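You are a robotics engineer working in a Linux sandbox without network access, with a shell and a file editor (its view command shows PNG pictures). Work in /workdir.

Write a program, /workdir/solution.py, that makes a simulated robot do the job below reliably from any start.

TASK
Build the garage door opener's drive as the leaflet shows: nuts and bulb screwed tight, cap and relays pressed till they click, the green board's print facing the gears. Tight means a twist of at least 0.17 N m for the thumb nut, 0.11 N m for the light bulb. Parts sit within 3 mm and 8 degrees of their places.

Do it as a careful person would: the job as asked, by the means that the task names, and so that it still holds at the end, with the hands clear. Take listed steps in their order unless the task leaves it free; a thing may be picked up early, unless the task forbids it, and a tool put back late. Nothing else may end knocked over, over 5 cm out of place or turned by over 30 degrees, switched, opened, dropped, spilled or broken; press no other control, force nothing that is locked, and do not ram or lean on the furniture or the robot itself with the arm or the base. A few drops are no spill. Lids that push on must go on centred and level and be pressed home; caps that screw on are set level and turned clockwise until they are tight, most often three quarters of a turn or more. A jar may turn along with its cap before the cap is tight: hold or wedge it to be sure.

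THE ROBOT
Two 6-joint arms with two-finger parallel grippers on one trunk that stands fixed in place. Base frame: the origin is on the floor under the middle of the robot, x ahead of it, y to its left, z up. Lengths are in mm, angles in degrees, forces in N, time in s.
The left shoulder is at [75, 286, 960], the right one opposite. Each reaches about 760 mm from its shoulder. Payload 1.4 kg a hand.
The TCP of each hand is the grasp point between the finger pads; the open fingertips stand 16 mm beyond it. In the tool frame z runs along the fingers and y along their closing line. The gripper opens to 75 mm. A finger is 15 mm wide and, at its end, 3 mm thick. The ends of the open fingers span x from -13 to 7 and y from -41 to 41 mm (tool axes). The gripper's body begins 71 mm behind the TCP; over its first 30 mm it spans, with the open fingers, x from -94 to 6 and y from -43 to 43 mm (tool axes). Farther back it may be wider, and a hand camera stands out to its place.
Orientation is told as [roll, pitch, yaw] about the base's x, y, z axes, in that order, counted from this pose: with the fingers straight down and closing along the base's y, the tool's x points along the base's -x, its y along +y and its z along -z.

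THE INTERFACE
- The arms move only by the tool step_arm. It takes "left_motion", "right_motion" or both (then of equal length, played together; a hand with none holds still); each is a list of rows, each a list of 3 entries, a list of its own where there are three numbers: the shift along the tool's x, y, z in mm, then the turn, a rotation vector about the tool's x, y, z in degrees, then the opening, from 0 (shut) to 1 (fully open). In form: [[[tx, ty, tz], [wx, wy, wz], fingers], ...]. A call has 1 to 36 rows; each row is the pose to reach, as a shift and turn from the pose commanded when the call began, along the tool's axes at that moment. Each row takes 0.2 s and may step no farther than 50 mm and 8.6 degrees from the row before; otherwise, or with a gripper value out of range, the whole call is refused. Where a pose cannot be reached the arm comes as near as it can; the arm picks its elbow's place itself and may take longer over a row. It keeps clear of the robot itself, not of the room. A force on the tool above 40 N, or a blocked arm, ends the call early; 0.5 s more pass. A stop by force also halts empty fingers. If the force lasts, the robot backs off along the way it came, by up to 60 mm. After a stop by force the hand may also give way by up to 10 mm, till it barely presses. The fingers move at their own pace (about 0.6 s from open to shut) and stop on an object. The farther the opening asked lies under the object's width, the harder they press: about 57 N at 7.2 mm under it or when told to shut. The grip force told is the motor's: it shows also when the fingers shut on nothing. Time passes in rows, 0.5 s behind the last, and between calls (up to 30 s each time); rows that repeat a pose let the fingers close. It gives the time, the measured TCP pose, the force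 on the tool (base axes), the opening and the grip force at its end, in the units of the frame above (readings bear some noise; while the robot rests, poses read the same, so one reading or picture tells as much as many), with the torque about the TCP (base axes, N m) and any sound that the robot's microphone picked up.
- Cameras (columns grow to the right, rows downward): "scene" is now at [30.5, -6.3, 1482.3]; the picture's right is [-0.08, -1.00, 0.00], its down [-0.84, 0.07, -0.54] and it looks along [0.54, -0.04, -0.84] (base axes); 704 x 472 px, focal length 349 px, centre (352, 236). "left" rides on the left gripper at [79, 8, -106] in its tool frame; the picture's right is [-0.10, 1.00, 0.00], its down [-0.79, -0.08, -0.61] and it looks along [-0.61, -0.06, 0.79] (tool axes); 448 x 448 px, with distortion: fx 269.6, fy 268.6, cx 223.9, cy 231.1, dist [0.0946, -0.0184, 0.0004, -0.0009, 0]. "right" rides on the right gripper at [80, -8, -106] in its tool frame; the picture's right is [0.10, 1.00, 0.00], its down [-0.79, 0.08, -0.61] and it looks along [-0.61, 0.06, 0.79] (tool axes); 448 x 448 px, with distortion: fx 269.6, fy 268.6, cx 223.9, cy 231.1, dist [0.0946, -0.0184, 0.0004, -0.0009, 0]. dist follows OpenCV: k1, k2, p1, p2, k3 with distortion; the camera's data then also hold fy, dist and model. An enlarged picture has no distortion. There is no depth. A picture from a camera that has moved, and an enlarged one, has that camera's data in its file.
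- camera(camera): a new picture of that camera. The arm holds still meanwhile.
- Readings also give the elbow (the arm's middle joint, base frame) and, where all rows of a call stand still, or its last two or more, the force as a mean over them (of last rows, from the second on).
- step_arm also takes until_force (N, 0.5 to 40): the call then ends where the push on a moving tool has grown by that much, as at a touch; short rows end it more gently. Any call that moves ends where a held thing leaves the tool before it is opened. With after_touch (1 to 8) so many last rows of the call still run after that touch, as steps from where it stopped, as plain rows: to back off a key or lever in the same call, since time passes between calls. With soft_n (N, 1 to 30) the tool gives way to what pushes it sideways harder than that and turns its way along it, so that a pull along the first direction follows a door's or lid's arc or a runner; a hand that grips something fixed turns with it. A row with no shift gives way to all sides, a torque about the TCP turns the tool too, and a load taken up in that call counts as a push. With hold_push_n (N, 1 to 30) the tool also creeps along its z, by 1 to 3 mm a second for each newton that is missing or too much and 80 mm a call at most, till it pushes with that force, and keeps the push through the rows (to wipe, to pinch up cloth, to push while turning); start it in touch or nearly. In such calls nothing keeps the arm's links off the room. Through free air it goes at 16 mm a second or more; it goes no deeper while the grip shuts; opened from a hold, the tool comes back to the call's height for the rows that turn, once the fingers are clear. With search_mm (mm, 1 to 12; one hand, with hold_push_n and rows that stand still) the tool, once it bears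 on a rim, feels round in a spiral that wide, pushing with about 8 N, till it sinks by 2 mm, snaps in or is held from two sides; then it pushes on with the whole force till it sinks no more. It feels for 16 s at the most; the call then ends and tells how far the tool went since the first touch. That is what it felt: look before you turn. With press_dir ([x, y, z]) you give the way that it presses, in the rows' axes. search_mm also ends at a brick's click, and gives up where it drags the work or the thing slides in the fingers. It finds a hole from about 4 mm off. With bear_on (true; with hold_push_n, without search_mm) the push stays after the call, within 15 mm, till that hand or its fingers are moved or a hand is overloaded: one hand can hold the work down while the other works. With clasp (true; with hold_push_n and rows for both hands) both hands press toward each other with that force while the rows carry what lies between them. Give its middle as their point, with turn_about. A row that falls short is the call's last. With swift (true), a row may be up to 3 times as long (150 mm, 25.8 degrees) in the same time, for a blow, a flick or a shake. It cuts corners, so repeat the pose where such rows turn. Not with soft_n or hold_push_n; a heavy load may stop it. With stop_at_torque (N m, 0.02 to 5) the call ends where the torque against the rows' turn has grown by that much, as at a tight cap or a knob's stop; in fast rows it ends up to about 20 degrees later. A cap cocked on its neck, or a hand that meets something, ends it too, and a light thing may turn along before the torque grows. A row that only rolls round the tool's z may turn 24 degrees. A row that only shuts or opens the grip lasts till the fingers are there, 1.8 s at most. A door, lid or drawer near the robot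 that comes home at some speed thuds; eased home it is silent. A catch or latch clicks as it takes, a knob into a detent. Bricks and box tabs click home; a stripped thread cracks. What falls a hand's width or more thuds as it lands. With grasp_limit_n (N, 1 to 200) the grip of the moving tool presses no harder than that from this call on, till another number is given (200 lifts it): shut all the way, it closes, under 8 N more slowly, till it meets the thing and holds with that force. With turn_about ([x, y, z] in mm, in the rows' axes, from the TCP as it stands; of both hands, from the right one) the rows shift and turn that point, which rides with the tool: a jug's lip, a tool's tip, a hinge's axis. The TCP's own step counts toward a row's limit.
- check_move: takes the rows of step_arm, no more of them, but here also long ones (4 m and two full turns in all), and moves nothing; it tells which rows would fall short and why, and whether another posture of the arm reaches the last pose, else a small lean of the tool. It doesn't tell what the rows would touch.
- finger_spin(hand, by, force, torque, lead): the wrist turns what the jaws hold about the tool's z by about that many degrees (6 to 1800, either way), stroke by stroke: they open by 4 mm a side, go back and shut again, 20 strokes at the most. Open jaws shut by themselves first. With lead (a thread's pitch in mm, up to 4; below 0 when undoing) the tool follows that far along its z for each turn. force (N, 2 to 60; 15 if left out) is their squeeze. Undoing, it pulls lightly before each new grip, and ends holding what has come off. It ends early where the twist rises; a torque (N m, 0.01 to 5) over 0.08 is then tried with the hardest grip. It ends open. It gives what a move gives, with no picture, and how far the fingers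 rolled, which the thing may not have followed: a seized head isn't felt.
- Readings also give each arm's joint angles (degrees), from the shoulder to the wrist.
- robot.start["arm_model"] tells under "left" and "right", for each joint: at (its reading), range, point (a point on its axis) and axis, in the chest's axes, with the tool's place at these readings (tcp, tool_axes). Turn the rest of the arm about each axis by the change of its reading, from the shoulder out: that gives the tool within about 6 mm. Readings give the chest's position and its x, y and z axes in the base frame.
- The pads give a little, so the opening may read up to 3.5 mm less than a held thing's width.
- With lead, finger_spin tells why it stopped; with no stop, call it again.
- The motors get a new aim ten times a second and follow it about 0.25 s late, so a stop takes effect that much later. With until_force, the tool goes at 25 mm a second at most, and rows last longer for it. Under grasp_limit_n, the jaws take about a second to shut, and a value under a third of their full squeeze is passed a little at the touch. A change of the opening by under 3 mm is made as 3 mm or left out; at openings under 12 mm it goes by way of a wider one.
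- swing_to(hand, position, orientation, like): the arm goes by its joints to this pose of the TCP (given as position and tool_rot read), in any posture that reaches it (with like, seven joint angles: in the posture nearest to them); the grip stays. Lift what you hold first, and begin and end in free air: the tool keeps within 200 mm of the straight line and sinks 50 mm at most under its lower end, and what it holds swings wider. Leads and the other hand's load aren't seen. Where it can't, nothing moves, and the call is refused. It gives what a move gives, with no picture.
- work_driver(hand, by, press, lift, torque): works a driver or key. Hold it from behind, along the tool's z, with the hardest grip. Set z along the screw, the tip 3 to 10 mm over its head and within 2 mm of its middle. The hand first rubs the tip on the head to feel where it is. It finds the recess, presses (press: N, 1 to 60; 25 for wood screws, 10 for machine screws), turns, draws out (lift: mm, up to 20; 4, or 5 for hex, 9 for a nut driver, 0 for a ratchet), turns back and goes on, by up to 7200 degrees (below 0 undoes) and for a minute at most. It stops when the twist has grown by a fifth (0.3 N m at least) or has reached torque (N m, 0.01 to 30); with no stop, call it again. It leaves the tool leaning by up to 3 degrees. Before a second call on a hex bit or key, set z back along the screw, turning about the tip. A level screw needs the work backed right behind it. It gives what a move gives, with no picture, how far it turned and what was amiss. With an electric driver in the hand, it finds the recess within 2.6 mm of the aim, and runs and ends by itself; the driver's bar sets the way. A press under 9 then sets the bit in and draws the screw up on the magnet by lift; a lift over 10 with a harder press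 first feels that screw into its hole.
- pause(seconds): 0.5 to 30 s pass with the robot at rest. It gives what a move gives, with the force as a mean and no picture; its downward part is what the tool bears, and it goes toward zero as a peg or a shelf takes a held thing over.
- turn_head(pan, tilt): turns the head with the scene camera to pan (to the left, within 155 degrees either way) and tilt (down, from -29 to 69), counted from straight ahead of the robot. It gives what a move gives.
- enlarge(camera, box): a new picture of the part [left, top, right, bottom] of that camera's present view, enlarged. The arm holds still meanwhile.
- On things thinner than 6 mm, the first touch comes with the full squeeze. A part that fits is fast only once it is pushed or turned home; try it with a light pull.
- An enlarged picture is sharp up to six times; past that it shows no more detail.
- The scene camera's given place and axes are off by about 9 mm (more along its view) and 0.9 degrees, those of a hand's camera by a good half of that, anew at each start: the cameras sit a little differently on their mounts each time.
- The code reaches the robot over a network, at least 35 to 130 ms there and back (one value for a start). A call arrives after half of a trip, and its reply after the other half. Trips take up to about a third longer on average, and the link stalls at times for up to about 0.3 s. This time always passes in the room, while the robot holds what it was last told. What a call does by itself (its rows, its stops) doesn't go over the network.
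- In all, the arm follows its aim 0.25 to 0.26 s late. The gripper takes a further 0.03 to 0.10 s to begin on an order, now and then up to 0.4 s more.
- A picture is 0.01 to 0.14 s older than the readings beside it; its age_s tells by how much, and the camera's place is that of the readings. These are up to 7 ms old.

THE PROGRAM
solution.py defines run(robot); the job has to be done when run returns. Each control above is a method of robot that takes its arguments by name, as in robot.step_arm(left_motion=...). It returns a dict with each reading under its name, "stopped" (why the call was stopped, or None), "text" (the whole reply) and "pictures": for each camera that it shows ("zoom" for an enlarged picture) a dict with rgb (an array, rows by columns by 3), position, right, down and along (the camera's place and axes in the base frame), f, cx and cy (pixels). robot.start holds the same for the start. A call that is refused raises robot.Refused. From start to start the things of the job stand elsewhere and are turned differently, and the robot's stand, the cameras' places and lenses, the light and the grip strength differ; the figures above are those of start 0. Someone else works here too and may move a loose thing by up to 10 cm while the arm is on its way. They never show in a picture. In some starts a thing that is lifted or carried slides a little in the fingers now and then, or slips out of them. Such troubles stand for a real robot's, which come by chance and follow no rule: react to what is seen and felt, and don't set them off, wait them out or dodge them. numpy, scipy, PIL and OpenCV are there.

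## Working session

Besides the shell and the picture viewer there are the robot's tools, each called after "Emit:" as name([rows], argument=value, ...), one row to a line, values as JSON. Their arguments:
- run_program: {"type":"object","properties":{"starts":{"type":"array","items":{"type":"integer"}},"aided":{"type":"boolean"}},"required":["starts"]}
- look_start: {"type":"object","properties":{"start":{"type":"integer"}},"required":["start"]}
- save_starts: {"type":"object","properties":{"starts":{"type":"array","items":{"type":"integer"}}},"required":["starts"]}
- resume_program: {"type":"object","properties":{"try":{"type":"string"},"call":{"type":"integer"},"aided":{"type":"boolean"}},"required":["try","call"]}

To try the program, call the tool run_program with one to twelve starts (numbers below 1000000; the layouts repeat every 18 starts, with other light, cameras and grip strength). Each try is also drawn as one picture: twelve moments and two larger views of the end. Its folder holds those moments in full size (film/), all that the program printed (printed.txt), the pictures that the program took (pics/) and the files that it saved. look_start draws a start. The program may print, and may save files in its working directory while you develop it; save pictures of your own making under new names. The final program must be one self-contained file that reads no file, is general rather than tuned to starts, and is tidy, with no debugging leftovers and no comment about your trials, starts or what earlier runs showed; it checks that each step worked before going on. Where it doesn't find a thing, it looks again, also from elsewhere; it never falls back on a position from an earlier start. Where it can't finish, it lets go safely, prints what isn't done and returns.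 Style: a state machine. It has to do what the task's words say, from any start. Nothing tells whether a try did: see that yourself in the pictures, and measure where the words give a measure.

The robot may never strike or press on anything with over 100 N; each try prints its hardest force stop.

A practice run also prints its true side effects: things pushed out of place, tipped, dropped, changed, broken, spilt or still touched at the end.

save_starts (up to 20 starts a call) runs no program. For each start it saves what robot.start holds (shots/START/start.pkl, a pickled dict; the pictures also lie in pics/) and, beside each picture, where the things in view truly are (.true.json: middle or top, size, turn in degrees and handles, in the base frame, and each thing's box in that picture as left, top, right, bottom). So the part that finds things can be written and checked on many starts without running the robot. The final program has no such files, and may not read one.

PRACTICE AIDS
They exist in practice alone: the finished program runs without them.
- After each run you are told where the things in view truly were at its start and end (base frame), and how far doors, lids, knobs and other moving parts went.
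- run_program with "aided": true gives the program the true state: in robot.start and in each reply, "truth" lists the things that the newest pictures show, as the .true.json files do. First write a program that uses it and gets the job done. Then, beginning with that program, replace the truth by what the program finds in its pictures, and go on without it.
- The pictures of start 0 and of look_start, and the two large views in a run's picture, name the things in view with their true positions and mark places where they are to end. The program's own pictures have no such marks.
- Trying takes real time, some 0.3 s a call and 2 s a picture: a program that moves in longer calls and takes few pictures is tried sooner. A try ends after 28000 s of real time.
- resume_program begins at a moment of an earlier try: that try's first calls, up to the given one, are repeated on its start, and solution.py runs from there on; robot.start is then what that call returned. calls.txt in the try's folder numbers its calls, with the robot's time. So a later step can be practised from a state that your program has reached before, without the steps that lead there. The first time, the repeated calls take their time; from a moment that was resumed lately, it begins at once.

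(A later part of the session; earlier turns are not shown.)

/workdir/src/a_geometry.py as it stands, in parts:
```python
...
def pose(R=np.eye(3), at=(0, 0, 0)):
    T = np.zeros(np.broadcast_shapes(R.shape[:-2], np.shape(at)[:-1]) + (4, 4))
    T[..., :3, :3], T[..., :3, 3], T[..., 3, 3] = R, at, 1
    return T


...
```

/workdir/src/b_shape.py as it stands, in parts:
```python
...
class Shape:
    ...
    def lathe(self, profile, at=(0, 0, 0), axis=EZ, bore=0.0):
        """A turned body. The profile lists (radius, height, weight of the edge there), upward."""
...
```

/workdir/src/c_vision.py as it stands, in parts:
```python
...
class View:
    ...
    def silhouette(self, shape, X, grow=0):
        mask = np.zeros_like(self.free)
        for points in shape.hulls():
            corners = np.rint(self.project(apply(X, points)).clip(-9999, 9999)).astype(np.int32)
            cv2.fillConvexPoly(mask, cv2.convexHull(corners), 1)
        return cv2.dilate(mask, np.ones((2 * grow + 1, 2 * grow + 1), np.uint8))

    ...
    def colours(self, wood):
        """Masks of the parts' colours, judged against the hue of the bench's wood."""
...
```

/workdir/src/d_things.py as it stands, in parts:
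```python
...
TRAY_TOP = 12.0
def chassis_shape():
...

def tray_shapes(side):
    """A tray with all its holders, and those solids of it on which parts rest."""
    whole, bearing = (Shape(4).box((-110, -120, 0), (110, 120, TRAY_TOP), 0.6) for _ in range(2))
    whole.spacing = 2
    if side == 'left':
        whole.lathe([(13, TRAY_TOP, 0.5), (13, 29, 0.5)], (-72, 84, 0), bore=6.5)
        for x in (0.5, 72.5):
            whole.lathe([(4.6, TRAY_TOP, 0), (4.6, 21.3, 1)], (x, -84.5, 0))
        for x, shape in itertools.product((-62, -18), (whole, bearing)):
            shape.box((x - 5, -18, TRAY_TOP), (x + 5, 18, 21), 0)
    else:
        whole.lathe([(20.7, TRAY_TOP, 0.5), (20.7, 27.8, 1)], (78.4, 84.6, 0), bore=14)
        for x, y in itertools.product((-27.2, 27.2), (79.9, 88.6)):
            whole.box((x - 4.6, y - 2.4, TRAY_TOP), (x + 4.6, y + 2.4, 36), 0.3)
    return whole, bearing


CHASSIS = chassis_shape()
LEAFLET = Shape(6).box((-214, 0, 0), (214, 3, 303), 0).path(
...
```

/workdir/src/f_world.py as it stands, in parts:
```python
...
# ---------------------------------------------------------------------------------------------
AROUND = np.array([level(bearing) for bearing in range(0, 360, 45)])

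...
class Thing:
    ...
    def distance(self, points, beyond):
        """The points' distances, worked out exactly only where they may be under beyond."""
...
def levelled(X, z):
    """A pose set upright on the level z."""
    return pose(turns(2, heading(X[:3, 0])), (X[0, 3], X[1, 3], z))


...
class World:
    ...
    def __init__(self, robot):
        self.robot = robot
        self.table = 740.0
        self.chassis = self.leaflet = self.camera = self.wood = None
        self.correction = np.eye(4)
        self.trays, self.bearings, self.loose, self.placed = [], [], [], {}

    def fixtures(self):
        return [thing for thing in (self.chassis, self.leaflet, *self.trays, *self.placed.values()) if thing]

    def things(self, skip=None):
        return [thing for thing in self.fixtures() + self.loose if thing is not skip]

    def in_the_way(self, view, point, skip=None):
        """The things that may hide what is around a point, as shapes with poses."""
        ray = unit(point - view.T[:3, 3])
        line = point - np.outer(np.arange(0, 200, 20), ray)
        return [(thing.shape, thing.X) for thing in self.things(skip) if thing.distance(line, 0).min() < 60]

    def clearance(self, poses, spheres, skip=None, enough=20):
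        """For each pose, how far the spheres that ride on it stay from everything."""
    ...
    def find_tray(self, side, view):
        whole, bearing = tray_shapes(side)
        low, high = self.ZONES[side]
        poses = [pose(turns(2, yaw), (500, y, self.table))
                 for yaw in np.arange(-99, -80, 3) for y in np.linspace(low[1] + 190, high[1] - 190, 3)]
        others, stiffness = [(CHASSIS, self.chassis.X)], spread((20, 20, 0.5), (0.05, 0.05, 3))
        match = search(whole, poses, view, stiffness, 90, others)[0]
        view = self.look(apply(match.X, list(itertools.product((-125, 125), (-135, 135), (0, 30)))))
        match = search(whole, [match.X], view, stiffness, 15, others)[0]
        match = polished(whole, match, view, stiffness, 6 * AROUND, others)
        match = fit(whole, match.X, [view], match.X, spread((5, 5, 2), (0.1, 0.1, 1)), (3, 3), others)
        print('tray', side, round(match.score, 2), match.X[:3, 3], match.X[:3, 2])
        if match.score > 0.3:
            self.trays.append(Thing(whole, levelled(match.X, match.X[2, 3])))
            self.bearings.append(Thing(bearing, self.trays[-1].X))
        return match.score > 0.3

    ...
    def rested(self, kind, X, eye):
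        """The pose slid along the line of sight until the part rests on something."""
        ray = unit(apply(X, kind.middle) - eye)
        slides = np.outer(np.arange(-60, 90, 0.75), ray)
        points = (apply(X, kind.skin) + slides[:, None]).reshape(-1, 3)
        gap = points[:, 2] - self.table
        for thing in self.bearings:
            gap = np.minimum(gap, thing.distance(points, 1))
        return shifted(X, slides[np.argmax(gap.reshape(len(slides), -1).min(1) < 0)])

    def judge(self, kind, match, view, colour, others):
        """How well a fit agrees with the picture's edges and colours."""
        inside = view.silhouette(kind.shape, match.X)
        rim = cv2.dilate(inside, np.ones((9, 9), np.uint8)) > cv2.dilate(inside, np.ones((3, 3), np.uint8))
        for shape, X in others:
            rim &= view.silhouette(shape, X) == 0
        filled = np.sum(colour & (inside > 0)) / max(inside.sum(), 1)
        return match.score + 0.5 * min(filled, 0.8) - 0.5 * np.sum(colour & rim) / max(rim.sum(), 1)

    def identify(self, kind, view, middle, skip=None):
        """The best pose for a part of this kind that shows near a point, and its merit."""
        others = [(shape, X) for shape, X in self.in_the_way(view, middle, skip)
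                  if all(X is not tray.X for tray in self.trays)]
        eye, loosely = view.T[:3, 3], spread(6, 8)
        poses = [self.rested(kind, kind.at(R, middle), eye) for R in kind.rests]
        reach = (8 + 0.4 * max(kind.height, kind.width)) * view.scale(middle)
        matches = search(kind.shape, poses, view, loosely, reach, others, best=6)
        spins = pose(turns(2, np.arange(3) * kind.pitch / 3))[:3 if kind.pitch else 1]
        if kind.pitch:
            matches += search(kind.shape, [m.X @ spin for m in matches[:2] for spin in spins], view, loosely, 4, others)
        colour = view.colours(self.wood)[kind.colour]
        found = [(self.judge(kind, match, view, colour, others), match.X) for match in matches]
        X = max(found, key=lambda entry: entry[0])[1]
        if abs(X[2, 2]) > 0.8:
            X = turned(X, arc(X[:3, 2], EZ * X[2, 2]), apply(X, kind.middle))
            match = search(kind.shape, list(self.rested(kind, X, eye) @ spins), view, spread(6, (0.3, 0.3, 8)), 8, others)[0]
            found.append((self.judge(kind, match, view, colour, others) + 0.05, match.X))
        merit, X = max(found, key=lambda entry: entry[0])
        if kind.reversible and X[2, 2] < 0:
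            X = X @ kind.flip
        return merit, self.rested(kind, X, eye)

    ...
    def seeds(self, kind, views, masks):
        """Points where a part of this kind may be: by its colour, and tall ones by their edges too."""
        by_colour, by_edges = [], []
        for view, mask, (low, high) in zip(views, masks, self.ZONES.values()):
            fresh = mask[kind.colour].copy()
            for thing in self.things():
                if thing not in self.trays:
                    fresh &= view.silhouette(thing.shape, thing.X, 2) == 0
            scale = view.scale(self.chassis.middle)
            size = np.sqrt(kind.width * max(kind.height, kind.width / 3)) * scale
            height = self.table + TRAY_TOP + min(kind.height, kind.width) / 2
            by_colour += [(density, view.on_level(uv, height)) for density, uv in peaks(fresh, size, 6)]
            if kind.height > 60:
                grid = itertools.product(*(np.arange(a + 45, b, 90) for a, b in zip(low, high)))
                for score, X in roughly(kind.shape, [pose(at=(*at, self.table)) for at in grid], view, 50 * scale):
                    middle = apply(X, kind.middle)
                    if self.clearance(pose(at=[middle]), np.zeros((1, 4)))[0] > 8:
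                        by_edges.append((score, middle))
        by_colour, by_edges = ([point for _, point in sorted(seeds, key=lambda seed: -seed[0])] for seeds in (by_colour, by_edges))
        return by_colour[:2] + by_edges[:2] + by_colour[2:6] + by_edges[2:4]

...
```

```bash
cd /workdir; python - <<'E'
s=open('src/d_things.py').read()
a=s.index("def tray_shapes"); b=s.index("CHASSIS = chassis_shape()")
s=s[:a]+'''def tray_shape(side, slab=True, holders=True):
    """A tray's slab with the blocks that parts rest on, its holders, or both."""
    shape = Shape(4)
    if slab:
        shape.box((-110, -120, 0), (110, 120, TRAY_TOP), 0.6)
        for x in (-62, -18) if side == 'left' else ():
            shape.box((x - 5, -18, TRAY_TOP), (x + 5, 18, 21), 0)
    shape.spacing = 2
    if holders and side == 'left':
        shape.lathe([(13, TRAY_TOP, 0.5), (13, 29, 0.5)], (-72, 84, 0), bore=6.5)
        for x in (0.5, 72.5):
            shape.lathe([(4.6, TRAY_TOP, 0), (4.6, 21.3, 1)], (x, -84.5, 0))
    elif holders:
        shape.lathe([(20.7, TRAY_TOP, 0.5), (20.7, 27.8, 1)], (78.4, 84.6, 0), bore=14)
        for x, y in itertools.product((-27.2, 27.2), (79.9, 88.6)):
            shape.box((x - 4.6, y - 2.4, TRAY_TOP), (x + 4.6, y + 2.4, 36), 0.3)
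    return shape


'''+s[b:]
open('src/d_things.py','w').write(s)
s=open('src/f_world.py').read()
s=s.replace("whole, bearing = tray_shapes(side)","whole = tray_shape(side)")
s=s.replace("""            self.trays.append(Thing(whole, levelled(match.X, match.X[2, 3])))
            self.bearings.append(Thing(bearing, self.trays[-1].X))
""","""            X = levelled(match.X, match.X[2, 3])
            self.trays.append(Thing(tray_shape(side, holders=False), X))
            self.holders.append(Thing(tray_shape(side, slab=False), X))
""").replace("        print('tray', side, round(match.score, 2), match.X[:3, 3], match.X[:3, 2])\n","")
s=s.replace("self.trays, self.bearings","self.trays, self.holders").replace("*self.trays, *self.placed","*self.trays, *self.holders, *self.placed")
s=s.replace("for thing in self.bearings:","for thing in self.trays + [self.chassis]:")
s=s.replace("""        return [(thing.shape, thing.X) for thing in self.things(skip) if thing.distance(line, 0).min() < 60]""",
"""        return [(thing.shape, thing.X) for thing in self.things(skip)
                if thing not in self.trays and thing.distance(line, 0).min() < 60]""")
s=s.replace("""        others = [(shape, X) for shape, X in self.in_the_way(view, middle, skip)
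                  if all(X is not tray.X for tray in self.trays)]
""","""        others = self.in_the_way(view, middle, skip)
""")
a=s.index("    def judge"); b=s.index("    def identify")
s=s[:a]+'''    def covered(self, view, skip=None):
        """Where the picture shows the chassis, the leaflet or a known part."""
        return sum(view.silhouette(thing.shape, thing.X, 2) for thing in self.things(skip)
                   if thing not in self.trays + self.holders) > 0

    @staticmethod
    def judge(kind, match, view, colour, covered):
        """How well a fit agrees with the picture's edges and colours."""
        inside = view.silhouette(kind.shape, match.X)
        rim = cv2.dilate(inside, np.ones((9, 9), np.uint8)) > cv2.dilate(inside, np.ones((3, 3), np.uint8))
        inside, colour = inside > 0, colour if kind.colour not in GREYS else colour & ~covered
        if not (inside.any() and rim.any()):
            return 0.0
        return match.score + 0.5 * (min(colour[inside].mean(), 0.8) - colour[rim].mean()) - 0.2 * covered[inside].mean()

'''+s[b:]
s=s.replace("colour = view.colours(self.wood)[kind.colour]","colour, covered = view.colours(self.wood)[kind.colour], self.covered(view, skip)").replace("view, colour, others)","view, colour, covered)")
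s=s.replace("""            fresh = mask[kind.colour].copy()
            for thing in self.things():
                if thing not in self.trays:
                    fresh &= view.silhouette(thing.shape, thing.X, 2) == 0
""","""            covered = self.covered(view)
            fresh = mask[kind.colour] & ~covered
""").replace("""                    if self.clearance(pose(at=[middle]), np.zeros((1, 4)))[0] > 8:
""","""                    if covered[view.silhouette(kind.shape, X) > 0].mean() < 0.7:
""")
s=s.replace("AROUND =","GREYS = ('light', 'dark')\nAROUND =")
open('src/f_world.py','w').write(s)
E
cd dev; export OMP_NUM_THREADS=1; (python fake.py 008_start{1,4,0,2} > /tmp/o1 &  python fake.py 008_start{3,5,6,7,8} > /tmp/o2; wait); cat /tmp/o1 /tmp/o2 | sed 's/spacer? \[[^]]*\] t0;*//g'
```

```text
True True 2.8 18.1 1 17 chassis [ -1.7  -0.7 -12.9   0.4] board d[ 4. -2. -4.] t0/1; capacitor d[ -0. -15.  -6.] t87/75;   shaft d[ 7.  2. -1.] t4/0
    capacitor [0.29 0.47 0.35 0.83 0.45 0.83 0.35]
True True 2.6 17.3 4 17 chassis [-5.1 -8.6  4.3  0.2] relay? [ 490. -196.  761.] t88; bushing d[-3. -6. 11.] t74/74; bulb? [ 650. -241.  769.] t54; shaft d[ 6.  2. -1.] t4/0
True True 2.6 17.2 0 17 chassis [-1.9  4.6 -4.9  0.5] cap d[-3.  0.  2.] t44/0; bulb? [ 666. -431.  759.] t79;  shaft d[ 6.  2. -1.] t4/0
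    capacitor [0.36 0.79 0.79 0.37 0.32 0.42 0.43 0.65 0.31 0.31]
    thumb nut [0.47 0.39 0.75 0.54 0.47 0.44]
True True 2.6 21.6 2 17 chassis [ 7.2  4.5 -1.9 -0.4] board d[ 7. -1. -2.] t0/1; relay? [ 577. -380.  761.] t88; cap d[-8.  3. 13.] t180/180; bulb? [ 659. -462.  766.] t63; capacitor d[-6.  4. 10.] t1/0; thumb nut d[-5. -1.  2.] t153/90
True True 2.7 19.3 3 17 chassis [-12.8   3.6 -14.5  -0.9] relay? [ 507. -183.  756.] t105; bulb? [ 708. -384.  758.] t77
True True 2.6 24.9 5 17 chassis [13.9 -1.9  2.3  0.5] relay? [ 545. -325.  760.] t89; bulb? [ 618. -483.  787.] t9; shaft d[ 7.  1. -1.] t3/0
True True 2.7 15.7 6 17 chassis [ 8.5  3.3 -6.4 -0.7] board d[ 7. -0. -2.] t0/1; bulb? [ 739. -351.  766.] t64; 
True True 2.6 22.5 7 17 chassis [ 0.5 -7.1 -7.5 -0.6] board d[ 8. -1. -4.] t1/1; relay? [ 431. -328.  759.] t88; bulb? [ 619. -485.  786.] t0
True True 2.7 20.8 8 17 chassis [ 9.5 -7.1  5.6 -0.6] relay? [ 428. -359.  761.] t88; bulb? [ 616. -436.  787.] t0; shaft d[ 5.  3. -2.] t4/0
```

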